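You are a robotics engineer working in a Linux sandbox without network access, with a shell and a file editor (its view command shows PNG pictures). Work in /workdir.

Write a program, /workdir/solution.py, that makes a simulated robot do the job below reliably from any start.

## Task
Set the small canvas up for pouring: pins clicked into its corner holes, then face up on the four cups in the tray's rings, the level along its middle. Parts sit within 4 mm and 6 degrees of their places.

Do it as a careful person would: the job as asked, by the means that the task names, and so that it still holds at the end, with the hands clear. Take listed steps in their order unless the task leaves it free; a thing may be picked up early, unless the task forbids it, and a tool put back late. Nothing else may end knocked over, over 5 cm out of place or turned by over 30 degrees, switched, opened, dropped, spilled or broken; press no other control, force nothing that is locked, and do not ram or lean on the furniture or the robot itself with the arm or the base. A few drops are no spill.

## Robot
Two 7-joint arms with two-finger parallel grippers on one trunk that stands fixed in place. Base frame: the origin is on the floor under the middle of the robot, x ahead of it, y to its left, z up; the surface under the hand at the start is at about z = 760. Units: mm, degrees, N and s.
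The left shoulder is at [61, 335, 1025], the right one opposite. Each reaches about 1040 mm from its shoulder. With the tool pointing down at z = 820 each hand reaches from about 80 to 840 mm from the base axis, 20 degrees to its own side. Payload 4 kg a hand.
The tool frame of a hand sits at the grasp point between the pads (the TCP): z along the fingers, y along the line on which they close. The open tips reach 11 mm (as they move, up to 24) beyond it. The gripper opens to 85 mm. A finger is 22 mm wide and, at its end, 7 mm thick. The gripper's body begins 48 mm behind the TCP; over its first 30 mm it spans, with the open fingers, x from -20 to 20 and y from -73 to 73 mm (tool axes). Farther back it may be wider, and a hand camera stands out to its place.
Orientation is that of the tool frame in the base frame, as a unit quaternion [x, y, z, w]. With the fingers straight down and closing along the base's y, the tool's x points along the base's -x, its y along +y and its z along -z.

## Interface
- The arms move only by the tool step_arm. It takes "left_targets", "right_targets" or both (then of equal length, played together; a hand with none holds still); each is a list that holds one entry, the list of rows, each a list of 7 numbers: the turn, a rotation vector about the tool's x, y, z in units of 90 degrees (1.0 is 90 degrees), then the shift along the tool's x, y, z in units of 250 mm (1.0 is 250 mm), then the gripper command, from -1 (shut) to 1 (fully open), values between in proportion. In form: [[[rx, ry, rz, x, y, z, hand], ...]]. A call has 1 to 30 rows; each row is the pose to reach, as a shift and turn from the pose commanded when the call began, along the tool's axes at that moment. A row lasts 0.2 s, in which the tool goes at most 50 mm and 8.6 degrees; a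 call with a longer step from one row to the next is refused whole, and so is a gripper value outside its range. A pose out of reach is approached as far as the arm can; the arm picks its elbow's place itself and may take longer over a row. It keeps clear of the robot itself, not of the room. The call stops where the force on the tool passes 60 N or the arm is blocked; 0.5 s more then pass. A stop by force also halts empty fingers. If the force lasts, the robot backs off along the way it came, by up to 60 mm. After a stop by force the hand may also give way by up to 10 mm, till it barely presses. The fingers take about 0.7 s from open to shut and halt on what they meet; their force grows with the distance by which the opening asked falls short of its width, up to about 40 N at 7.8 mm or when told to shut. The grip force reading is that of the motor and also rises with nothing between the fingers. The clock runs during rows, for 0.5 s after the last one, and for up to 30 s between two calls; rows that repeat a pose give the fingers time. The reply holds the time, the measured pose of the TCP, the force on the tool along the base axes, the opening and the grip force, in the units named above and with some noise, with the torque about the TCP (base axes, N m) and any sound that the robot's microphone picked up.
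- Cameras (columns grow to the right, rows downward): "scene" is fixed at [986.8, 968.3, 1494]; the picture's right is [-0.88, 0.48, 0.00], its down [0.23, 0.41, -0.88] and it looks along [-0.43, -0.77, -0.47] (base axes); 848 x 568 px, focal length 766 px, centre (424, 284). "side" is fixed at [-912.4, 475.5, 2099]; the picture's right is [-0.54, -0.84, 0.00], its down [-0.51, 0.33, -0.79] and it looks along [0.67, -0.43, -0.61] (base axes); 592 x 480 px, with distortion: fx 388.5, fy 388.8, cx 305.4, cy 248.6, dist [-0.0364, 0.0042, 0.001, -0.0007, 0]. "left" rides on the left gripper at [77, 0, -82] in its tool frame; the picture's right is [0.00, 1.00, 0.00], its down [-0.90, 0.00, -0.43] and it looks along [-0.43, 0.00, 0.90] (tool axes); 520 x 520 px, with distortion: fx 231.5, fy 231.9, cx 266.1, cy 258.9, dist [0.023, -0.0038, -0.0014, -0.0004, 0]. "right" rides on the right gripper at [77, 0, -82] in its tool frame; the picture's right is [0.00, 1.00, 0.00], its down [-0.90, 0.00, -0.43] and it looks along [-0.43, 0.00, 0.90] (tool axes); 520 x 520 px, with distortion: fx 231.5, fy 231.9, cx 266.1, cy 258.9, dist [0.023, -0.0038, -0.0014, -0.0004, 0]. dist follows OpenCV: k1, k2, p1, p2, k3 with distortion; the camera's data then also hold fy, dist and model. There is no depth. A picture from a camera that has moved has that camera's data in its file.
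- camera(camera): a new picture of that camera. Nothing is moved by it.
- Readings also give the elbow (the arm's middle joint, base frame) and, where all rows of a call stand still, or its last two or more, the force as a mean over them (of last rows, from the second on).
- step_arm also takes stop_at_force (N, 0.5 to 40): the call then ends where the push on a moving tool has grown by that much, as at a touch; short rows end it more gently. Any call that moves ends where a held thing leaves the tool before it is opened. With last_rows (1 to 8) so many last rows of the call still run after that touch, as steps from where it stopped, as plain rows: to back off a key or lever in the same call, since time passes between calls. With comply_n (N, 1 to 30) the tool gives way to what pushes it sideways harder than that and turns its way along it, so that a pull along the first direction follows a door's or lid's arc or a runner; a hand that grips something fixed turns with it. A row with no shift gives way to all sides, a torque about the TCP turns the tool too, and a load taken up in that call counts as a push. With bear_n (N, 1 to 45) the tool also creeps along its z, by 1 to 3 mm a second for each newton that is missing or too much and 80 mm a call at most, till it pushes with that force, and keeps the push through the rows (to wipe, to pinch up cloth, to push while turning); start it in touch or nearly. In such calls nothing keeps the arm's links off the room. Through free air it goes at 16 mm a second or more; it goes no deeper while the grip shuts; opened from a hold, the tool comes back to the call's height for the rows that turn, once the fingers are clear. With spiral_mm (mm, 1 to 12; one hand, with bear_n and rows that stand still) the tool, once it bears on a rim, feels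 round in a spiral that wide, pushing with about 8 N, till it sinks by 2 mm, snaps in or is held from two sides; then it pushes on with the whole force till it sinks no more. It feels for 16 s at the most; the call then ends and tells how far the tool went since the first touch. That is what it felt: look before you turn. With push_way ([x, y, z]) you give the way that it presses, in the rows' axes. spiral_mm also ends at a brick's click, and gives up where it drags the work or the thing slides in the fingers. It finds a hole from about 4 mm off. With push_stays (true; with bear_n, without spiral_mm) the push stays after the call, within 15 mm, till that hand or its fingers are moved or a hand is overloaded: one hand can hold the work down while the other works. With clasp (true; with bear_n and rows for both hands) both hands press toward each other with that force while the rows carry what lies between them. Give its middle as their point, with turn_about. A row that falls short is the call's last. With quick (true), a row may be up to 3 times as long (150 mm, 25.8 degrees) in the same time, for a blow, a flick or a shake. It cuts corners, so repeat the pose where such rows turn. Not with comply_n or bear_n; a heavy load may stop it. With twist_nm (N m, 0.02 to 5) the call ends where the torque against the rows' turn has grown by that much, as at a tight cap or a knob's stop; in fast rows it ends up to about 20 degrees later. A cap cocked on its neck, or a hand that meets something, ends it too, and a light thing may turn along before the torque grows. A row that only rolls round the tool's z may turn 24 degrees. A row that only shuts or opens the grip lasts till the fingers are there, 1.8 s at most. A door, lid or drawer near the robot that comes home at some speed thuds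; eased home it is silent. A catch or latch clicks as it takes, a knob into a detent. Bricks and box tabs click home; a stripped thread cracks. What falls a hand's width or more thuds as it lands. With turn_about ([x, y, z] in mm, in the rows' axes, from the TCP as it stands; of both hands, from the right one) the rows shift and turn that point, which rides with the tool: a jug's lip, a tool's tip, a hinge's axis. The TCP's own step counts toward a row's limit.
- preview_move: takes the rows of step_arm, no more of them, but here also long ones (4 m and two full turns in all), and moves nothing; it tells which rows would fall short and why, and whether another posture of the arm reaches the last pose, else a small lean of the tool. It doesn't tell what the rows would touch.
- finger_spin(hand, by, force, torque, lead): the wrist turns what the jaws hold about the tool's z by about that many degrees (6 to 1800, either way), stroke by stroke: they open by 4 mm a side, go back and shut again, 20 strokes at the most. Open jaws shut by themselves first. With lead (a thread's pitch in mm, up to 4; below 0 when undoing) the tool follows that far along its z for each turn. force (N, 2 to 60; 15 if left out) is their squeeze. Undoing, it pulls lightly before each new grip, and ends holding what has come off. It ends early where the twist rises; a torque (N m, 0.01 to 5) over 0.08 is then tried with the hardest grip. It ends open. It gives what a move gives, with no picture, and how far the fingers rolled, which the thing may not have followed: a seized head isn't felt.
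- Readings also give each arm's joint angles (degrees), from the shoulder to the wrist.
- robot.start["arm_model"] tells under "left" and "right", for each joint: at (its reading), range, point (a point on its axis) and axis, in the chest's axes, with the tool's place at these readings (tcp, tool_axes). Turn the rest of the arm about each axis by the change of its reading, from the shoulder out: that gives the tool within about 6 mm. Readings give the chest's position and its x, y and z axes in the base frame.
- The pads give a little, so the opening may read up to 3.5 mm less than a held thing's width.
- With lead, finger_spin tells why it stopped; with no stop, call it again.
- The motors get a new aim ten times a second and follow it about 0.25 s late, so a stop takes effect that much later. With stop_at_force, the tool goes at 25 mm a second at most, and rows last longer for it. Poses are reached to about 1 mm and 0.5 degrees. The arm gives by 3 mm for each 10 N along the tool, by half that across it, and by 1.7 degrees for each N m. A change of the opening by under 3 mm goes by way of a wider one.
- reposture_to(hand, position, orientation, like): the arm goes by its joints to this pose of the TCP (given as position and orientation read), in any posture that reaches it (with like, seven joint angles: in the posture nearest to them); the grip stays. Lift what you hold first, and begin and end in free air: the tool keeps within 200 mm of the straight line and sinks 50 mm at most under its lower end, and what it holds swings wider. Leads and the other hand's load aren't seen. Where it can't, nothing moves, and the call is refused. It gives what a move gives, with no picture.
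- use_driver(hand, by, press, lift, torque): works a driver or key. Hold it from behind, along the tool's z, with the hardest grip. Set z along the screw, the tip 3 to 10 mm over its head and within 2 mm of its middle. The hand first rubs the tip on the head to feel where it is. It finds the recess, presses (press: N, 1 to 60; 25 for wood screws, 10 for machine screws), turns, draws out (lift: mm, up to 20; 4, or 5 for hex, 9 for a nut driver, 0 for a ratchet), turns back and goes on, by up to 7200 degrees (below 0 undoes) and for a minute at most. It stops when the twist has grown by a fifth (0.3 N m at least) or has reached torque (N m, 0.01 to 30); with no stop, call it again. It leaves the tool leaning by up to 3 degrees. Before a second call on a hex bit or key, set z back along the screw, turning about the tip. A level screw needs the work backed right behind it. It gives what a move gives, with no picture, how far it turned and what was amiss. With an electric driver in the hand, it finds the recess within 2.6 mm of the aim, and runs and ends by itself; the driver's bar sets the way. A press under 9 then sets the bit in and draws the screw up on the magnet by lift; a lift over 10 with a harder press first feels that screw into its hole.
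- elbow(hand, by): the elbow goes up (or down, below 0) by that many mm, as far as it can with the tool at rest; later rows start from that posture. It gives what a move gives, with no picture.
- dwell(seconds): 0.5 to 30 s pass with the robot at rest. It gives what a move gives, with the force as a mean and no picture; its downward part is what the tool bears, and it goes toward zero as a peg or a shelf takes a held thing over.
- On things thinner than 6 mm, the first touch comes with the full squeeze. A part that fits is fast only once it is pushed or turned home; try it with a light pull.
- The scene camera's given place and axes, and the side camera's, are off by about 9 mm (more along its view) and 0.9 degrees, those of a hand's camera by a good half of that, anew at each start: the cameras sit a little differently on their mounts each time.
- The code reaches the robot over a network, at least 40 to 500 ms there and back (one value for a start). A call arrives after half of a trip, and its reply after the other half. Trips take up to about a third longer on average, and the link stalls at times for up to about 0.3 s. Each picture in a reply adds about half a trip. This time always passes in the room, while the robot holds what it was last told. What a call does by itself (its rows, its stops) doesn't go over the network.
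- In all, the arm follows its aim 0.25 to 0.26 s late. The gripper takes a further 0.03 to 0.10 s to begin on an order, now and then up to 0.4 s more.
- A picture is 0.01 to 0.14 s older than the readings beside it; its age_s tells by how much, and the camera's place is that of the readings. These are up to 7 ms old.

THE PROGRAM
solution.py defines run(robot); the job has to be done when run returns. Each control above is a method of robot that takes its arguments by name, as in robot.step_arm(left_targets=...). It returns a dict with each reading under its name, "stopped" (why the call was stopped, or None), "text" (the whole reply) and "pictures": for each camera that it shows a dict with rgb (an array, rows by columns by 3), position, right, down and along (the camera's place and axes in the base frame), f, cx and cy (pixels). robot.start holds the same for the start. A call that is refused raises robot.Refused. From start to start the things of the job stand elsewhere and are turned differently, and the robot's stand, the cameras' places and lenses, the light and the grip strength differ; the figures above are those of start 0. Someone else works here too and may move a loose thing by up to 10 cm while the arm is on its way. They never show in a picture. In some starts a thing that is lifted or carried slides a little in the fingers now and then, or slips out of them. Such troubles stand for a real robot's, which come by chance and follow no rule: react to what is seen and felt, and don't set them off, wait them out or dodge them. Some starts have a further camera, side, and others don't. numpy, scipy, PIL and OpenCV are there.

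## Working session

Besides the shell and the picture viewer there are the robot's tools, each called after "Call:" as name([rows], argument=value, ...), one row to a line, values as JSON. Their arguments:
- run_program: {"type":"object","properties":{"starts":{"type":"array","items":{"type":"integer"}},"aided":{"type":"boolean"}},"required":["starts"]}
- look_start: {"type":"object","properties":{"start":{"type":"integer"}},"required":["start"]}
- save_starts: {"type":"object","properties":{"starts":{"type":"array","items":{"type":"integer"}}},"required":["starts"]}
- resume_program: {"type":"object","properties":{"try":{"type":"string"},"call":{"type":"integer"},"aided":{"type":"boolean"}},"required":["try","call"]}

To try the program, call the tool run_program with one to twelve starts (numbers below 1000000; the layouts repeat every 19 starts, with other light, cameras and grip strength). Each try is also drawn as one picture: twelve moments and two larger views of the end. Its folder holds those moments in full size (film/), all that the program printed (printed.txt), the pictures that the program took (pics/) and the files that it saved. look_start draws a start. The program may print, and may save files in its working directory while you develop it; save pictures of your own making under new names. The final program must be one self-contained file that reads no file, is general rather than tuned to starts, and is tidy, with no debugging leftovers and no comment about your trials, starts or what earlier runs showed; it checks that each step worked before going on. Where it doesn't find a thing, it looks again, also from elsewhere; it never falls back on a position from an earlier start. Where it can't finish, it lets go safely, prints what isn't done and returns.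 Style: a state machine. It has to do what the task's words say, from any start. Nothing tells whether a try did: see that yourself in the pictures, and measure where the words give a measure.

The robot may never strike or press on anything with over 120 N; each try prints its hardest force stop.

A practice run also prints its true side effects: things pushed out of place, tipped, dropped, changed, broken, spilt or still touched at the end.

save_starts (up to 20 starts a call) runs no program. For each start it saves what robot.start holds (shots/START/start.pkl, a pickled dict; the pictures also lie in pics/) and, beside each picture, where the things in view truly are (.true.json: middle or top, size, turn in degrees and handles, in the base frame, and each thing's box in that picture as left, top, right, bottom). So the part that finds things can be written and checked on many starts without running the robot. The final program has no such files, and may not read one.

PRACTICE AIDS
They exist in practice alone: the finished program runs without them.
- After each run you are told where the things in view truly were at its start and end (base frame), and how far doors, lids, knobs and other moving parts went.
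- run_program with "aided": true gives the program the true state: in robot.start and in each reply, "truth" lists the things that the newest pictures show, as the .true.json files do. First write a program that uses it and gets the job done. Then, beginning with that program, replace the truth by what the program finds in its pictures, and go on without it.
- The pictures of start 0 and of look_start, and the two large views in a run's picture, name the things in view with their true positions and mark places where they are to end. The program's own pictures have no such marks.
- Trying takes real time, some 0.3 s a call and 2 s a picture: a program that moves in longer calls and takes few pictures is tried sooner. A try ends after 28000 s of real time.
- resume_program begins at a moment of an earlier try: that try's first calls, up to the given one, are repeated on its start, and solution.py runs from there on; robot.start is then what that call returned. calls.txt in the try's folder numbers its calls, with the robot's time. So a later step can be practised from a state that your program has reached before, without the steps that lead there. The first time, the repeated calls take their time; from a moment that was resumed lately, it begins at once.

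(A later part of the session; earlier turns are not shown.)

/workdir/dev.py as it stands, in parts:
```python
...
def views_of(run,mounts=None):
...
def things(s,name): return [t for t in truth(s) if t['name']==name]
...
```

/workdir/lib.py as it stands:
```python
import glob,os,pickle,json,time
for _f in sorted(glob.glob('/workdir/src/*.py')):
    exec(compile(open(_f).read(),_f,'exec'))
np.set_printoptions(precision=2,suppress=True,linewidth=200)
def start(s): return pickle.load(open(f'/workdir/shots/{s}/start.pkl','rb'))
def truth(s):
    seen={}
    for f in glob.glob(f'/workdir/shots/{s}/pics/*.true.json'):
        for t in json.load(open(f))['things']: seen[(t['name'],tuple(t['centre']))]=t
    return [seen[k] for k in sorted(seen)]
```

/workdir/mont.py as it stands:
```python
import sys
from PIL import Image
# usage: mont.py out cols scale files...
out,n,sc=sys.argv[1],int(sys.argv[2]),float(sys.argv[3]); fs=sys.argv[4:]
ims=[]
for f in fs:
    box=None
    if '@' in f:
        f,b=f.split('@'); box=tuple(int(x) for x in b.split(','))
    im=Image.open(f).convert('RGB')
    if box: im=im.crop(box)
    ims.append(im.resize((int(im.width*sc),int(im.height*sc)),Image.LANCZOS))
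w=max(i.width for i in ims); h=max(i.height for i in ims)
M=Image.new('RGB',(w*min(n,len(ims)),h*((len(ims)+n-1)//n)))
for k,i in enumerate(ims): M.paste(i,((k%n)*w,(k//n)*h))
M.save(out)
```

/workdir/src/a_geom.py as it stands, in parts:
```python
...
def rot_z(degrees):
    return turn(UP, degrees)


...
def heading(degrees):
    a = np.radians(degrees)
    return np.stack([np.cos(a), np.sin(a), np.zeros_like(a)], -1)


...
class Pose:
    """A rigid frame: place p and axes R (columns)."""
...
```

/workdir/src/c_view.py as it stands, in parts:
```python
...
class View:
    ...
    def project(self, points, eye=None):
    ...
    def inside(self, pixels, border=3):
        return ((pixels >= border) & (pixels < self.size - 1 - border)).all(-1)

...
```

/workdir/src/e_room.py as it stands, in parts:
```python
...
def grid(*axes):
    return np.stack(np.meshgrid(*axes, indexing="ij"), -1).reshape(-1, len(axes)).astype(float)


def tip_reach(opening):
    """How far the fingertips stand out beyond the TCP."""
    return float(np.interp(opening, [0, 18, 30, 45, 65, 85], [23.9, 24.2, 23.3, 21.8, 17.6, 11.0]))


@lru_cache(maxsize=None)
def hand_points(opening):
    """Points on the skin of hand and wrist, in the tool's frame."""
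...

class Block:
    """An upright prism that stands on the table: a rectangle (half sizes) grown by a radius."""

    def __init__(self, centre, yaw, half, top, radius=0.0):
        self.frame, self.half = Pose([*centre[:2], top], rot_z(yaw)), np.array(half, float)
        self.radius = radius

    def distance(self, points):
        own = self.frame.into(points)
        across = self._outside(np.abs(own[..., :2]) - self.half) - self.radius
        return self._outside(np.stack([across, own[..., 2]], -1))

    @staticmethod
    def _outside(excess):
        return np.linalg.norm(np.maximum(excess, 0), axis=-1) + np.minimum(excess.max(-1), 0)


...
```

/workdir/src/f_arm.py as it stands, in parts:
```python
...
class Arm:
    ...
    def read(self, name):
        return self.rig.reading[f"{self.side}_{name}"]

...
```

Call:
run_program(starts=[0,2,5,6,9,12,17,18], aided=true)

```text
start 0: the program ran to its end; ended at 217 s after 104 calls; force stops 0; side effects: none; picture: runs/012_start0/film.png
truly, at the start (base frame, mm): drip tray middle [589.0, -98.0, 776.0], turned 84.0 degrees; riser cup middle [622.0, -312.0, 793.0], turned -63.0 degrees; riser cup middle [584.0, -428.0, 793.0], turned 99.0 degrees; riser cup middle [797.0, -166.0, 793.0], turned -78.0 degrees; riser cup middle [784.0, -298.0, 793.0], turned -71.0 degrees; small canvas middle [695.0, 173.0, 777.0], turned -90.0 degrees; pocket level middle [490.0, -362.0, 783.0], turned 114.0 degrees; giant push pin middle [477.0, 84.0, 777.0], turned -164.0 degrees; giant push pin middle [490.0, 131.0, 777.0], turned 60.0 degrees; giant push pin middle [568.0, 254.0, 777.0], turned 70.0 degrees; giant push pin middle [491.0, 247.0, 777.0], turned -179.0 degrees; cork block middle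 [535.0, 160.0, 776.0], turned -90.0 degrees; blue work board middle [635.0, -100.0, 764.0], turned -90.0 degrees
truly, at the end (base frame, mm): drip tray middle [589.0, -98.0, 776.0], turned 84.0 degrees; riser cup middle [622.0, -312.0, 793.0], turned -63.0 degrees; riser cup middle [584.0, -428.0, 793.0], turned 99.0 degrees; riser cup middle [797.0, -166.0, 793.0], turned -78.0 degrees; riser cup middle [784.0, -298.0, 793.0], turned -71.0 degrees; small canvas middle [695.0, 173.0, 777.0], turned -90.0 degrees; pocket level middle [490.0, -362.0, 783.0], turned 114.0 degrees; giant push pin middle [477.0, 84.0, 777.0], turned -164.0 degrees; giant push pin middle [490.0, 131.0, 777.0], turned 60.0 degrees; giant push pin middle [568.0, 254.0, 777.0], turned 70.0 degrees; giant push pin middle [491.0, 247.0, 777.0], turned -179.0 degrees; cork block middle [535.0, 160.0, 776.0], turned -90.0 degrees; blue work board middle [635.0, -100.0, 764.0], turned -90.0 degrees; green paint bottle middle [923.0, -141.0, 870.0], turned -91.0 degrees; cream paint bottle middle [924.0, -97.0, 870.0], turned -91.0 degrees; teal paint bottle middle [924.0, -8.0, 870.0], turned -91.0 degrees
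truly, parts that move: dark blue paint bottle nozzle turns from 0 (shut) to 180 (open) degrees: 0 at the start, 0 to 0 on the way, 0 at the end
real 197.29805660247803

start 2: the program ran to its end; ended at 177 s after 86 calls; force stops 0; side effects: none; picture: runs/012_start2/film.png
truly, at the start (base frame, mm): drip tray middle [570.0, 0.0, 776.0], turned -90.0 degrees; riser cup middle [560.0, -219.0, 793.0], turned -177.0 degrees; riser cup middle [575.0, -308.0, 793.0], turned 93.0 degrees; riser cup middle [693.0, -300.0, 793.0], turned 80.0 degrees; riser cup middle [588.0, -405.0, 790.0], turned -9.0 degrees; small canvas middle [629.0, 285.0, 777.0], turned -82.0 degrees; pocket level middle [433.0, -301.0, 783.0], turned -82.0 degrees; giant push pin middle [355.0, 207.0, 771.0], turned -121.0 degrees; giant push pin middle [400.0, 114.0, 777.0], turned -147.0 degrees; giant push pin middle [396.0, 28.0, 777.0], turned -108.0 degrees; giant push pin middle [405.0, 405.0, 769.0], turned -109.0 degrees; cork block middle [435.0, 260.0, 776.0], turned -90.0 degrees; blue work board middle [535.0, 0.0, 764.0], turned -90.0 degrees; teal paint bottle middle [824.0, 92.0, 870.0], turned -91.0 degrees; gold paint bottle middle [823.0, 47.0, 870.0], turned -91.0 degrees; cream paint bottle middle [824.0, 3.0, 870.0], turned -91.0 degrees
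truly, at the end (base frame, mm): drip tray middle [570.0, 0.0, 776.0], turned -90.0 degrees; riser cup middle [560.0, -219.0, 793.0], turned -177.0 degrees; riser cup middle [575.0, -308.0, 793.0], turned 93.0 degrees; riser cup middle [693.0, -300.0, 793.0], turned 80.0 degrees; riser cup middle [588.0, -405.0, 790.0], turned -9.0 degrees; small canvas middle [629.0, 285.0, 777.0], turned -82.0 degrees; pocket level middle [433.0, -301.0, 783.0], turned -82.0 degrees; giant push pin middle [355.0, 207.0, 771.0], turned -121.0 degrees; giant push pin middle [400.0, 114.0, 777.0], turned -147.0 degrees; giant push pin middle [396.0, 28.0, 777.0], turned -108.0 degrees; giant push pin middle [405.0, 405.0, 769.0], turned -109.0 degrees; cork block middle [435.0, 260.0, 776.0], turned -90.0 degrees; pour stand leaflet middle [540.0, 673.0, 893.0], turned -60.0 degrees; paint cup middle [710.0, -575.0, 816.0], turned -70.0 degrees
truly, parts that move: dark blue paint bottle nozzle turns from 0 (shut) to 180 (open) degrees: 0 at the start, 0 to 0 on the way, 0 at the end
real 173.91799449920654

start 5: the program ran to its end; ended at 170 s after 87 calls; force stops 0; side effects: none; picture: runs/012_start5/film.png
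truly, at the start (base frame, mm): drip tray middle [670.0, 50.0, 776.0], turned -90.0 degrees; riser cup middle [452.0, 1.0, 790.0], turned 37.0 degrees; riser cup middle [640.0, -212.0, 793.0], turned -5.0 degrees; riser cup middle [756.0, -145.0, 793.0], turned -23.0 degrees; riser cup middle [730.0, -271.0, 793.0], turned -116.0 degrees; small canvas middle [704.0, 358.0, 777.0], turned 12.0 degrees; pocket level middle [507.0, -288.0, 783.0], turned -170.0 degrees; giant push pin middle [516.0, 414.0, 777.0], turned -71.0 degrees; giant push pin middle [466.0, 182.0, 773.0], turned -90.0 degrees; giant push pin middle [638.0, 214.0, 777.0], turned 46.0 degrees; giant push pin middle [461.0, 221.0, 771.0], turned -132.0 degrees; cork block middle [535.0, 310.0, 776.0], turned -90.0 degrees; blue work board middle [635.0, 50.0, 764.0], turned -90.0 degrees
truly, at the end (base frame, mm): drip tray middle [670.0, 50.0, 776.0], turned -90.0 degrees; riser cup middle [452.0, 1.0, 790.0], turned 37.0 degrees; riser cup middle [640.0, -212.0, 793.0], turned -5.0 degrees; riser cup middle [756.0, -145.0, 793.0], turned -23.0 degrees; riser cup middle [730.0, -271.0, 793.0], turned -116.0 degrees; small canvas middle [704.0, 358.0, 777.0], turned 12.0 degrees; pocket level middle [507.0, -288.0, 783.0], turned -170.0 degrees; giant push pin middle [516.0, 414.0, 777.0], turned -71.0 degrees; giant push pin middle [466.0, 182.0, 773.0], turned -90.0 degrees; giant push pin middle [638.0, 214.0, 777.0], turned 46.0 degrees; giant push pin middle [461.0, 221.0, 771.0], turned -132.0 degrees; cork block middle [535.0, 310.0, 776.0], turned -90.0 degrees; pour stand leaflet middle [636.0, 705.0, 893.0], turned -58.0 degrees
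real 167.91318607330322

start 6: the program ran to its end; ended at 187 s after 87 calls; force stops 0; side effects: none; picture: runs/012_start6/film.png
truly, at the start (base frame, mm): drip tray middle [605.0, -3.0, 776.0], turned -90.0 degrees; riser cup middle [444.0, -1.0, 793.0], turned 98.0 degrees; riser cup middle [488.0, -323.0, 793.0], turned -28.0 degrees; riser cup middle [663.0, -216.0, 793.0], turned 113.0 degrees; riser cup middle [680.0, -420.0, 785.0], turned -58.0 degrees; small canvas middle [682.0, 238.0, 777.0], turned -5.0 degrees; pocket level middle [420.0, -147.0, 783.0], turned -84.0 degrees; giant push pin middle [399.0, 175.0, 771.0], turned 73.0 degrees; giant push pin middle [457.0, 379.0, 774.0], turned -176.0 degrees; giant push pin middle [419.0, 85.0, 777.0], turned -45.0 degrees; giant push pin middle [510.0, 207.0, 777.0], turned -170.0 degrees; cork block middle [472.0, 258.0, 776.0], turned -90.0 degrees; blue work board middle [570.0, -2.0, 764.0], turned -90.0 degrees
truly, at the end (base frame, mm): drip tray middle [605.0, -3.0, 776.0], turned -90.0 degrees; riser cup middle [444.0, -1.0, 793.0], turned 98.0 degrees; riser cup middle [488.0, -323.0, 793.0], turned -28.0 degrees; riser cup middle [663.0, -216.0, 793.0], turned 113.0 degrees; riser cup middle [680.0, -420.0, 785.0], turned -58.0 degrees; small canvas middle [682.0, 238.0, 777.0], turned -5.0 degrees; pocket level middle [420.0, -147.0, 783.0], turned -84.0 degrees; giant push pin middle [399.0, 175.0, 771.0], turned 73.0 degrees; giant push pin middle [457.0, 379.0, 774.0], turned -176.0 degrees; giant push pin middle [419.0, 85.0, 777.0], turned -45.0 degrees; giant push pin middle [510.0, 207.0, 777.0], turned -170.0 degrees; cork block middle [472.0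, 258.0, 776.0], turned -90.0 degrees; pour stand leaflet middle [579.0, 672.0, 893.0], turned -57.0 degrees
real 188.0177869796753

start 9: the program ran to its end; ended at 177 s after 87 calls; force stops 0; side effects: none; picture: runs/012_start9/film.png
truly, at the start (base frame, mm): drip tray middle [620.0, 0.0, 776.0], turned -90.0 degrees; riser cup middle [571.0, -283.0, 793.0], turned 51.0 degrees; riser cup middle [589.0, -374.0, 793.0], turned 174.0 degrees; riser cup middle [690.0, -215.0, 793.0], turned 50.0 degrees; riser cup middle [690.0, -310.0, 793.0], turned 120.0 degrees; small canvas middle [642.0, 292.0, 777.0], turned -14.0 degrees; pocket level middle [432.0, -85.0, 783.0], turned 94.0 degrees; giant push pin middle [480.0, 95.0, 777.0], turned 65.0 degrees; giant push pin middle [404.0, 59.0, 779.0], turned -97.0 degrees; giant push pin middle [403.0, 313.0, 769.0], turned 159.0 degrees; giant push pin middle [400.0, 162.0, 769.0], turned 19.0 degrees; blue work board middle [585.0, 0.0, 764.0], turned -90.0 degrees; cork block middle [485.0, 260.0, 776.0], turned -90.0 degrees
truly, at the end (base frame, mm): drip tray middle [620.0, 0.0, 776.0], turned -90.0 degrees; riser cup middle [571.0, -283.0, 793.0], turned 51.0 degrees; riser cup middle [589.0, -374.0, 793.0], turned 174.0 degrees; riser cup middle [690.0, -215.0, 793.0], turned 50.0 degrees; riser cup middle [690.0, -310.0, 793.0], turned 120.0 degrees; small canvas middle [642.0, 292.0, 777.0], turned -14.0 degrees; pocket level middle [432.0, -85.0, 783.0], turned 94.0 degrees; giant push pin middle [480.0, 95.0, 777.0], turned 65.0 degrees; giant push pin middle [404.0, 59.0, 779.0], turned -97.0 degrees; giant push pin middle [403.0, 313.0, 769.0], turned 159.0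 degrees; giant push pin middle [400.0, 162.0, 769.0], turned 19.0 degrees; cork block middle [485.0, 260.0, 776.0], turned -90.0 degrees; pour stand leaflet middle [577.0, 652.0, 893.0], turned -60.0 degrees
truly, parts that move: dark blue paint bottle nozzle turns from 0 (shut) to 180 (open) degrees: 0 at the start, 0 to 0 on the way, 0 at the end
real 178.82583856582642

start 12: the program ran to its end; ended at 177 s after 85 calls; force stops 0; side effects: none; picture: runs/012_start12/film.png
truly, at the start (base frame, mm): drip tray middle [670.0, 0.0, 776.0], turned -90.0 degrees; riser cup middle [661.0, -267.0, 793.0], turned 67.0 degrees; riser cup middle [625.0, -404.0, 790.0], turned 111.0 degrees; riser cup middle [808.0, -215.0, 792.0], turned -95.0 degrees; riser cup middle [784.0, -332.0, 793.0], turned 11.0 degrees; small canvas middle [714.0, 239.0, 777.0], turned -1.0 degrees; pocket level middle [526.0, -178.0, 783.0], turned -170.0 degrees; giant push pin middle [433.0, 279.0, 769.0], turned 144.0 degrees; giant push pin middle [481.0, 192.0, 777.0], turned 26.0 degrees; giant push pin middle [575.0, 241.0, 777.0], turned -24.0 degrees; giant push pin middle [483.0, 124.0, 777.0], turned -89.0 degrees; cork block middle [535.0, 260.0, 776.0], turned -90.0 degrees; blue work board middle [635.0, 0.0, 764.0], turned -90.0 degrees; teal paint bottle middle [924.0, 92.0, 870.0], turned -91.0 degrees; gold paint bottle middle [923.0, 47.0, 870.0], turned -91.0 degrees; paint cup middle [810.0, -575.0, 816.0], turned -70.0 degrees
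truly, at the end (base frame, mm): drip tray middle [670.0, 0.0, 776.0], turned -90.0 degrees; riser cup middle [661.0, -267.0, 793.0], turned 67.0 degrees; riser cup middle [625.0, -404.0, 790.0], turned 111.0 degrees; riser cup middle [808.0, -215.0, 792.0], turned -95.0 degrees; riser cup middle [784.0, -332.0, 793.0], turned 11.0 degrees; small canvas middle [714.0, 239.0, 777.0], turned -1.0 degrees; pocket level middle [526.0, -178.0, 783.0], turned -170.0 degrees; giant push pin middle [433.0, 279.0, 769.0], turned 144.0 degrees; giant push pin middle [481.0, 192.0, 777.0], turned 26.0 degrees; giant push pin middle [575.0, 241.0, 777.0], turned -24.0 degrees; giant push pin middle [483.0, 124.0, 777.0], turned -89.0 degrees; cork block middle [535.0, 260.0, 776.0], turned -90.0 degrees; pour stand leaflet middle [646.0, 677.0, 893.0], turned -62.0 degrees
real 179.11547899246216

start 17: the program ran to its end; ended at 163 s after 86 calls; force stops 0; side effects: none; picture: runs/012_start17/film.png
truly, at the start (base frame, mm): drip tray middle [616.0, 92.0, 776.0], turned -91.0 degrees; riser cup middle [521.0, -162.0, 793.0], turned -151.0 degrees; riser cup middle [535.0, -308.0, 790.0], turned -180.0 degrees; riser cup middle [703.0, -230.0, 793.0], turned -112.0 degrees; riser cup middle [632.0, -319.0, 785.0], turned 167.0 degrees; small canvas middle [696.0, 343.0, 777.0], turned 178.0 degrees; pocket level middle [435.0, 53.0, 783.0], turned -123.0 degrees; giant push pin middle [442.0, 518.0, 769.0], turned 44.0 degrees; giant push pin middle [552.0, 311.0, 777.0], turned -169.0 degrees; giant push pin middle [443.0, 244.0, 777.0], turned -28.0 degrees; giant push pin middle [420.0, 322.0, 775.0], turned -66.0 degrees; cork block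 middle [487.0, 355.0, 776.0], turned -91.0 degrees; blue work board middle [581.0, 93.0, 764.0], turned -91.0 degrees; teal paint bottle middle [874.0, 192.0, 870.0], turned -91.0 degrees; paint cup middle [760.0, -475.0, 816.0], turned -70.0 degrees; stand cup middle [837.0, -325.0, 786.0], turned -10.0 degrees
truly, at the end (base frame, mm): drip tray middle [616.0, 92.0, 776.0], turned -91.0 degrees; riser cup middle [521.0, -162.0, 793.0], turned -151.0 degrees; riser cup middle [535.0, -308.0, 790.0], turned -180.0 degrees; riser cup middle [703.0, -230.0, 793.0], turned -112.0 degrees; riser cup middle [632.0, -319.0, 785.0], turned 167.0 degrees; small canvas middle [696.0, 343.0, 777.0], turned 178.0 degrees; pocket level middle [435.0, 53.0, 783.0], turned -123.0 degrees; giant push pin middle [442.0, 518.0, 769.0], turned 44.0 degrees; giant push pin middle [552.0, 311.0, 777.0], turned -169.0 degrees; giant push pin middle [443.0, 244.0, 777.0], turned -28.0 degrees; giant push pin middle [420.0, 322.0, 775.0], turned -66.0 degrees; cork block middle [487.0, 355.0, 776.0], turned -91.0 degrees; paint cup middle [760.0, -475.0, 816.0], turned -70.0 degrees
truly, parts that move: teal paint bottle nozzle turns from 0 (shut) to 180 (open) degrees: 0 at the start, 0 to 0 on the way, 0 at the end
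real 171.82551288604736

start 18: the program ran to its end; ended at 181 s after 90 calls; force stops 0; side effects: none; picture: runs/012_start18/film.png
truly, at the start (base frame, mm): drip tray middle [720.0, 50.0, 776.0], turned -90.0 degrees; riser cup middle [534.0, 56.0, 793.0], turned -62.0 degrees; riser cup middle [730.0, -296.0, 793.0], turned 119.0 degrees; riser cup middle [744.0, -163.0, 793.0], turned -75.0 degrees; riser cup middle [849.0, -154.0, 793.0], turned 89.0 degrees; small canvas middle [778.0, 349.0, 777.0], turned -101.0 degrees; pocket level middle [523.0, -157.0, 783.0], turned -107.0 degrees; giant push pin middle [509.0, 228.0, 769.0], turned -172.0 degrees; giant push pin middle [585.0, 184.0, 777.0], turned 106.0 degrees; giant push pin middle [570.0, 426.0, 777.0], turned 100.0 degrees; giant push pin middle [542.0, 331.0, 777.0], turned -66.0 degrees; cork block middle [585.0, 310.0, 776.0], turned -90.0 degrees; blue work board middle [685.0, 50.0, 764.0], turned -90.0 degrees
truly, at the end (base frame, mm): drip tray middle [720.0, 50.0, 776.0], turned -90.0 degrees; riser cup middle [534.0, 56.0, 793.0], turned -62.0 degrees; riser cup middle [730.0, -296.0, 793.0], turned 119.0 degrees; riser cup middle [744.0, -163.0, 793.0], turned -75.0 degrees; riser cup middle [849.0, -154.0, 793.0], turned 89.0 degrees; small canvas middle [778.0, 349.0, 777.0], turned -101.0 degrees; pocket level middle [523.0, -157.0, 783.0], turned -107.0 degrees; giant push pin middle [509.0, 228.0, 769.0], turned -172.0 degrees; giant push pin middle [585.0, 184.0, 777.0], turned 106.0 degrees; giant push pin middle [570.0, 426.0, 777.0], turned 100.0 degrees; giant push pin middle [542.0, 331.0, 777.0], turned -66.0 degrees; cork block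 middle [585.0, 310.0, 776.0], turned -90.0 degrees
real 175.7557988166809
```

```bash
cd /workdir; grep -h -E "SETB|REFU|reach|stopp" runs/012_*/log.txt | cut -c1-200 | head -20
```

```text
(no output)
```

```bash
cd /workdir; ls runs/012_start0/pics | grep png | tr '\n' ' ' | cut -c1-900; echo; F=$(ls runs/012_start0/pics/*right.png | tail -4); python3 mont.py v/a.png 4 1.5 $(for f in $F; do echo $f@130,0,400,330; done); python3 mont.py v/b.png 4 0.75 $(ls runs/012_start17/pics/*[tf].png | grep -v 000_ | head -8)
```

```text
000_left.png 000_right.png 000_scene.png 000_side.png 010_right.png 012_right.png 015_right.png 017_right.png 020_left.png 022_left.png 025_left.png 027_left.png 030_left.png 032_left.png 036_left.png 039_left.png 043_left.png 045_left.png 048_left.png 050_left.png 053_left.png 055_left.png 058_left.png 060_left.png 063_left.png 065_left.png 068_left.png 072_right.png 074_right.png 078_right.png 081_right.png 083_right.png 086_right.png 088_right.png 090_right.png 093_right.png 095_right.png 098_right.png 100_right.png 102_right.png 105_right.png 107_right.png 116_right.png 120_right.png 125_right.png 129_right.png 
```

View /workdir/v/a.png

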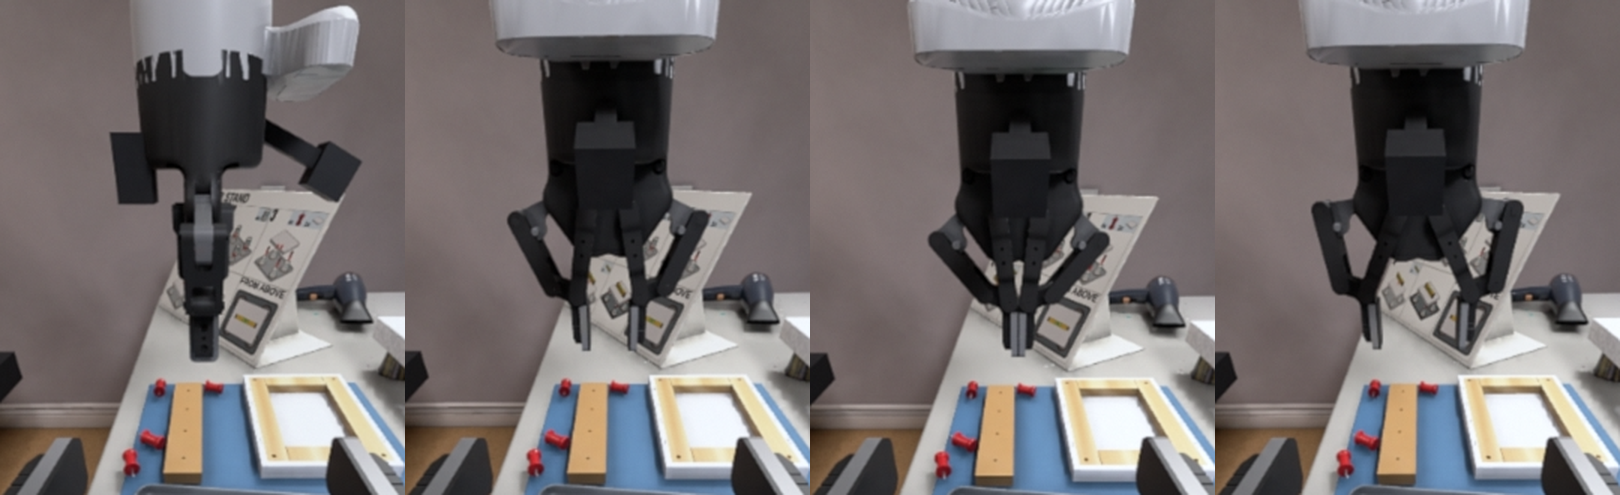

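View /workdir/v/b.png

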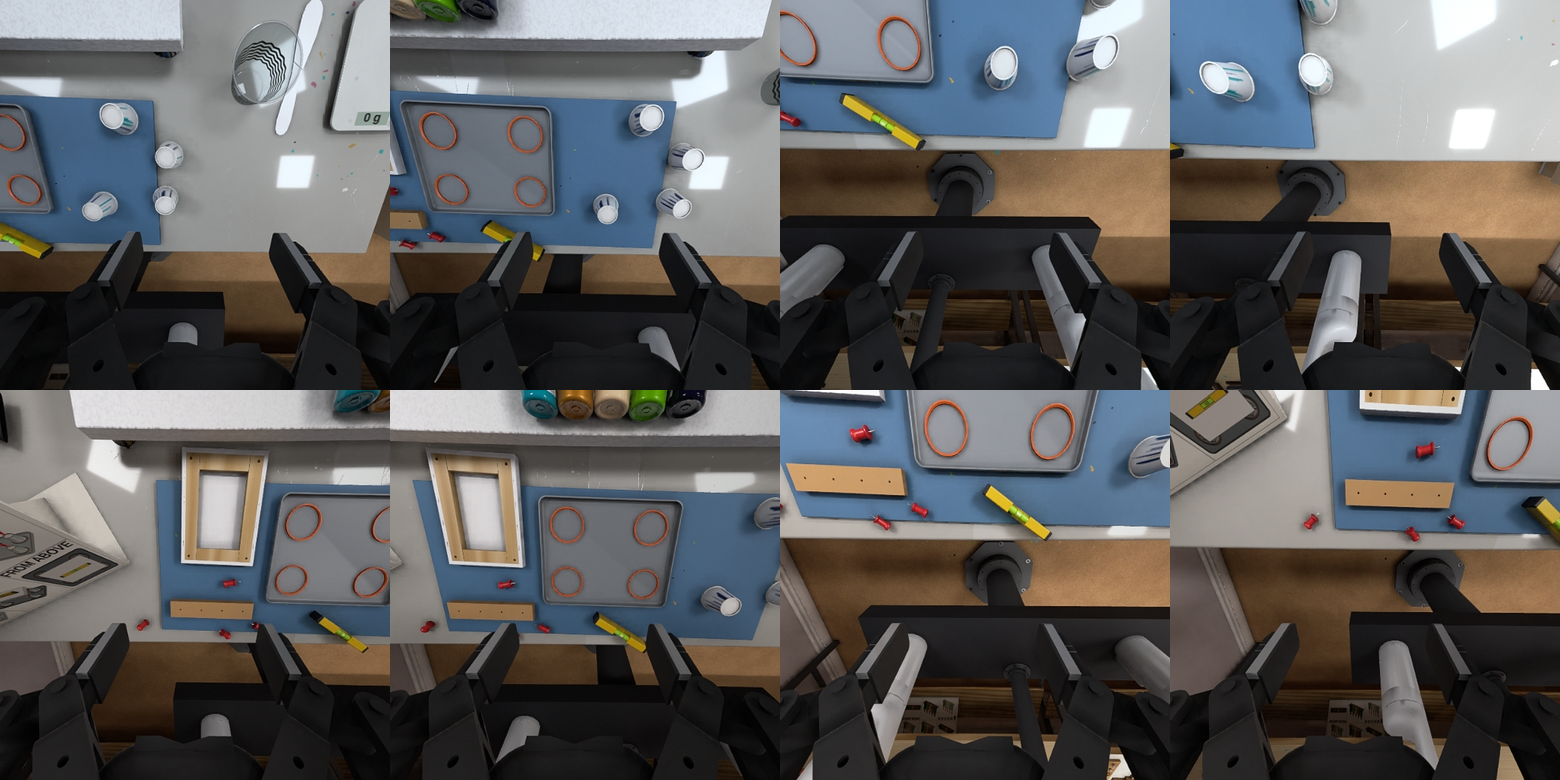

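```bash
cd /workdir; cat > t11.py <<'E'
from dev import *
V,M=views_of('runs/012_start0'); M['right'][:]=[0,5,-5.8,-.38,-.2,.23]
ims=[]
for v in V[-4:-1]:
    o=v.meta['other']; T=Pose(o['left_position'],Rotation.from_quat(o['left_orientation']).as_matrix())
    # orthographic cut through the tool's middle plane
    side=abs(T.yaw)<10
    a,z=np.meshgrid(np.arange(-110,110,.5),np.arange(-200,40,.5))
    P=np.stack([a,0*a,z] if side else [0*a,a,z],-1)
    px=v.project(T.out(P)).astype(np.float32)
    im=cv2.remap(v.rgb,px[...,0],px[...,1],cv2.INTER_CUBIC); im=(255*(im/255.)**.6).astype(np.uint8)
    for g in range(-100,101,20): im[:,(g+110)*2]=(0,160,0) if g else (0,255,0)
    for g in range(-180,21,20): im[(g+200)*2]=(0,160,0) if g else (0,255,0)
    for p in hand_points(round(o['left_gripper_width'])):
        cv2.circle(im,(int((p[0 if side else 1]+110)*2),int((p[2]+200)*2)),2,(255,0,0),-1)
    ims.append(im)
cv2.imwrite('v/a.png',np.hstack(ims)[...,::-1])
E
python3 t11.py
```

```text
(no output)
```

View /workdir/v/a.png

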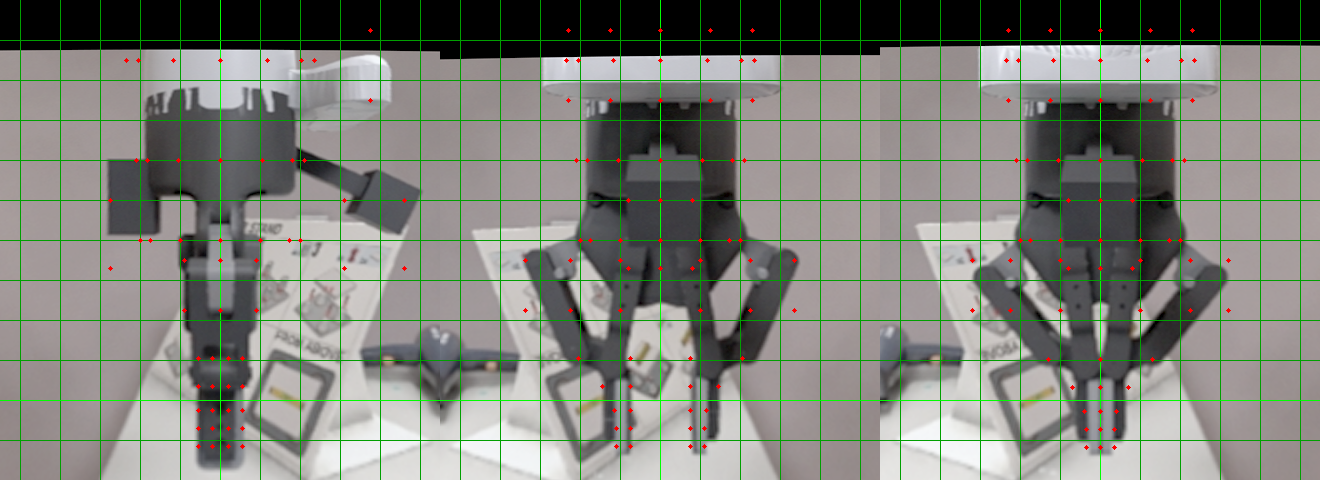

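```bash
cd /workdir; python3 - <<'E'
s=open('src/e_room.py').read()
a=s.index('@lru_cache'); b=s.index('class Block')
s=s[:a]+'''def finger_points(opening):
    """Points on the skin of the finger on the tool's +y side."""
    tip, inner = tip_reach(opening), opening / 2
    return np.vstack([grid(np.array([-1, -0.35, 0.35, 1]) * half, [inner, inner + thick], [tip - depth])
                      for depth, half, thick in ((0, 11, 7), (6, 11, 8), (11, 11, 12), (22, 11, 13), (33, 14, 17),
                                                 (45, 17, 31))]
                     + [grid([-19, 0, 19], [inner / 2, 64 + opening / 9], [-58, -75])])


@lru_cache(maxsize=None)
def hand_points(opening):
    """Points on the skin of hand and wrist, in the tool's frame."""
    side = [finger_points(opening), grid([-20, 0, 20], [0, 20], [-48]),
            grid([-56, -32], [0, 16], [-83, -120]), grid([64, 88], [0, 14], [-83]), grid([100], [0, 14], [-104]),
            grid([60, 85], [0, 25, 48], [-140, -172])]
    round_side = heading(np.arange(0, 181, 30.0))
    side += [radius * round_side + [0, 0, z] for z, radius in ((-103, 38), (-165, 40), (-230, 46), (-320, 55))]
    side = np.vstack(side)
    return np.vstack([side, side * [1, -1, 1]])


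'''+s[b:]
open('src/e_room.py','w').write(s)
E
cat >> dev.py <<'E'
RUNS={1:'runs/011_start1',3:'runs/011_start3',**{s:f'runs/012_start{s}' for s in(0,2,5,6,9,12,17,18)}}
def tpose(t): return Pose(t['centre'],rot_z(t['yaw']))
E
cat > t12.py <<'E'
from dev import *
for s,run in RUNS.items():
    V,M=views_of(run)
    g=lambda n:tpose(things(s,n)[0])
    pts={'board':g('blue work board').out([[190,-140,4],[160,140,4],[-140,-110,4],[0,-110,4]]),'table':g('blue work board').out([[-430,0,-4],[430,-60,-4],[450,-150,-4]]),'tray':g('drip tray').out([[0,0,-4],[0,60,-4],[80,0,-4]]),
     'wood':g('small canvas').out([[0,56,9],[0,-56,9],[82,0,9],[-82,0,9]]),'cloth':g('small canvas').out([[0,0,-7]]),'cork':g('cork block').out([[0,0,8],[48,0,8]]),'level':g('pocket level').out([[45,0,12],[-45,0,12]]),
     'cup':np.array([np.array(t['centre'])+[0,0,24] for t in things(s,'riser cup')])}
    for h in('left','right'):
        out=''
        for k,P in pts.items():
            c=[]
            for v in V:
                if v.hand!=h: continue
                px=v.project(P); px=px[v.inside(px)&(px[:,1]<285)]
                c+=[v.rgb[int(y),int(x)] for x,y in px]
            out+=' %s %s'%(k[:3],'%3d,%3d,%3d'%tuple(np.median(c,0)) if c else ' '*11)
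        print('%2d'%s,h[0],out)
E
python3 t12.py; python3 mont.py v/b.png 5 1.2 $(for s in 17 12 2 6 9; do ls runs/012_start$s/pics/*right.png | grep -v 000_ | sed -n '12p;17p' | sed 's/$/@135,50,395,300/'; done)
```

```text
 1 l  boa 121,161,190 tab 141,135,121 tra 193,196,192 woo 228,191,125 clo 251,251,245 cor 238,186,118 lev             cup 255,254,250
 1 r  boa 111,157,190 tab 225,223,208 tra 174,181,182 woo 222,188,128 clo 255,255,255 cor 227,183,120 lev 253,241, 87 cup 254,255,255
 3 l  boa  89,123,156 tab 155,156,148 tra 141,151,157 woo 185,156,111 clo 222,224,227 cor 184,148, 99 lev 232,194, 40 cup 235,236,235
 3 r  boa  82,118,150 tab 172,170,165 tra 131,140,146 woo 184,162,126 clo             cor 172,137, 92 lev 229,196, 39 cup 230,231,232
 0 l  boa 134,141,162 tab 181,181,175 tra 170,178,185 woo 225,194,140 clo 242,248,251 cor 213,171,116 lev 235,214, 57 cup 244,249,250
 0 r  boa  94,123,157 tab 211,211,210 tra 163,171,182 woo 228,202,152 clo 238,243,251 cor 212,171,118 lev 226,205, 60 cup 238,241,248
 2 l  boa 117,150,180 tab 205,196,180 tra 187,189,184 woo 224,183,125 clo 255,254,253 cor 219,167,106 lev             cup 255,255,255
 2 r  boa 106,136,160 tab 244,227,202 tra 172,169,163 woo 233,184,122 clo 255,254,255 cor 220,166,104 lev 254,224, 56 cup 254,249,241
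 5 l  boa 102,144,178 tab 204,204,192 tra 180,191,193 woo 241,210,145 clo 254,255,255 cor 212,171,113 lev             cup 237,240,243
 5 r  boa  95,133,163 tab 208,207,190 tra 157,167,165 woo 205,174,121 clo             cor 180,142, 91 lev 238,201, 44 cup 239,239,233
 6 l  boa 107,139,169 tab 202,193,182 tra 172,174,176 woo 217,176,121 clo 253,253,253 cor 216,166,109 lev 254,215, 66 cup 254,254,253
 6 r  boa 103,136,146 tab 199,198,188 tra 148,156,160 woo 210,187,144 clo 227,231,231 cor 203,160,108 lev 221,183, 46 cup 236,240,237
 9 l  boa  89,120,153 tab 129,125,118 tra 152,156,163 woo 200,172,128 clo 228,228,229 cor 185,144, 96 lev 185,152, 17 cup            
 9 r  boa  92,125,161 tab 192,186,182 tra 159,161,170 woo 248,222,175 clo             cor 192,148,101 lev 233,197, 41 cup 242,240,241
12 l  boa 100,136,171 tab 177,172,164 tra 168,172,178 woo 234,195,138 clo 254,255,254 cor 205,160,107 lev 233,197, 50 cup            
12 r  boa  92,126,155 tab 181,175,168 tra 157,160,166 woo 231,195,145 clo 245,243,244 cor 208,161,108 lev 235,196, 47 cup 231,228,230
17 l  boa  83,101,116 tab 139,137,133 tra 145,149,154 woo 160,126, 88 clo 210,207,208 cor 176,135, 90 lev 213,176, 42 cup 255,255,255
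17 r  boa  84,114,148 tab 167,169,168 tra 134,144,157 woo 209,185,147 clo 227,237,246 cor 167,133, 95 lev 211,180, 33 cup 225,231,238
18 l  boa  92,128,157 tab 202,204,189 tra 183,193,193 woo 231,220,166 clo 240,244,243 cor 220,184,121 lev 223,194, 70 cup 234,238,238
18 r  boa 106,137,158 tab 222,216,198 tra 198,203,198 woo 254,249,190 clo             cor 243,197,127 lev 254,233, 82 cup 255,255,254
```

View /workdir/v/b.png

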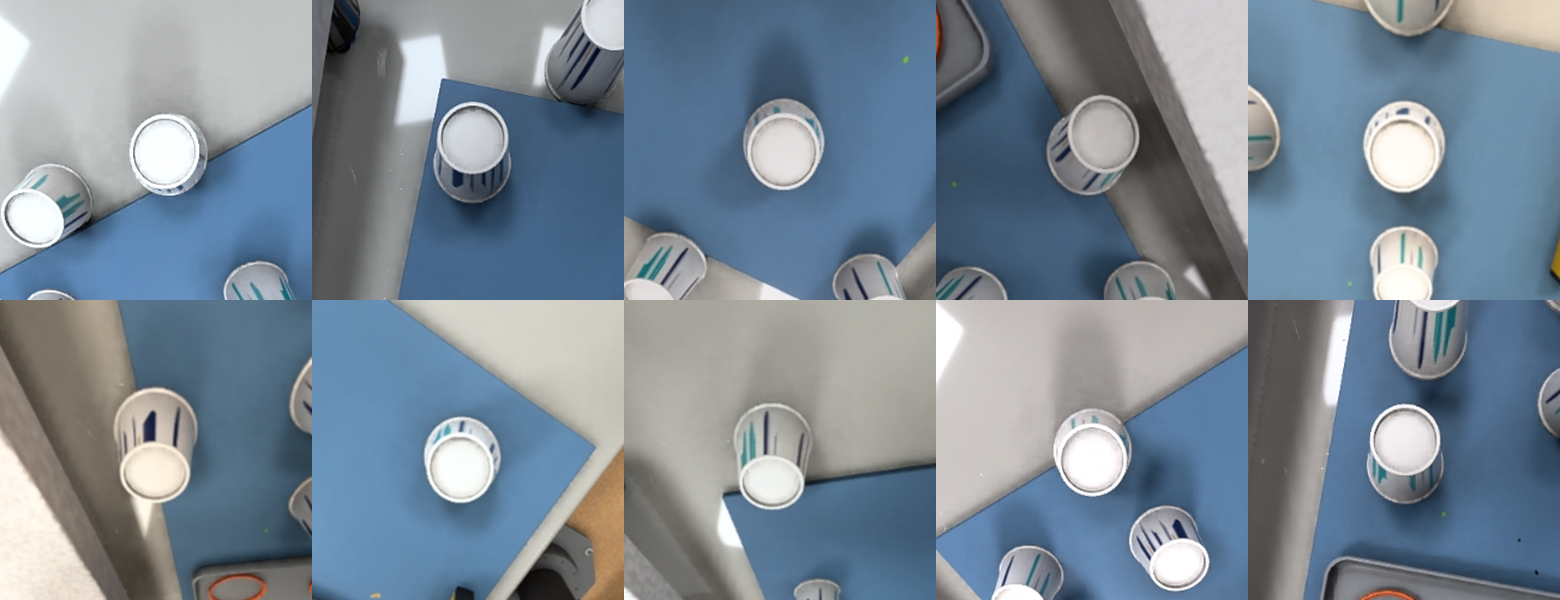

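```bash
cd /workdir; cat > t13.py <<'E'
from dev import *
def crop(v,P,half,size):
    c=np.round(v.project(np.array(P,float))).astype(int); im=cv2.copyMakeBorder(v.rgb,200,200,200,200,cv2.BORDER_CONSTANT)
    return cv2.resize(im[c[1]+200-half:c[1]+200+half,c[0]+200-half:c[0]+200+half],(size,size),interpolation=cv2.INTER_CUBIC)
def sheet(ims,n,name='v/a.png'):
    ims=list(ims)
    while len(ims)%n: ims.append(ims[0]*0)
    cv2.imwrite(name,np.vstack([np.hstack(ims[i:i+n]) for i in range(0,len(ims),n)])[...,::-1])
if __name__=='__main__':
    ims=[]
    for s,tag,name,half in((3,'level0','pocket level',105),(18,'level0','pocket level',105),(18,'canvas0','small canvas',135)):
        V,M=views_of(RUNS[s]); ims+=[crop(v,things(s,name)[0]['centre'],half,400) for v in V if v.tag==tag]
    P=[]
    for s,k in((9,2),(9,0),(6,0),(17,0)):
        V,M=views_of(RUNS[s]); P+=[crop(v,things(s,'giant push pin')[k]['centre'],40,200) for v in V if v.tag==f'pin{k}']
    ims+=[np.vstack([np.hstack(P[i:i+2]),np.hstack(P[i+2:i+4])]) for i in(0,4)]
    sheet(ims,4)
E
python3 t13.py
```

```text
(no output)
```

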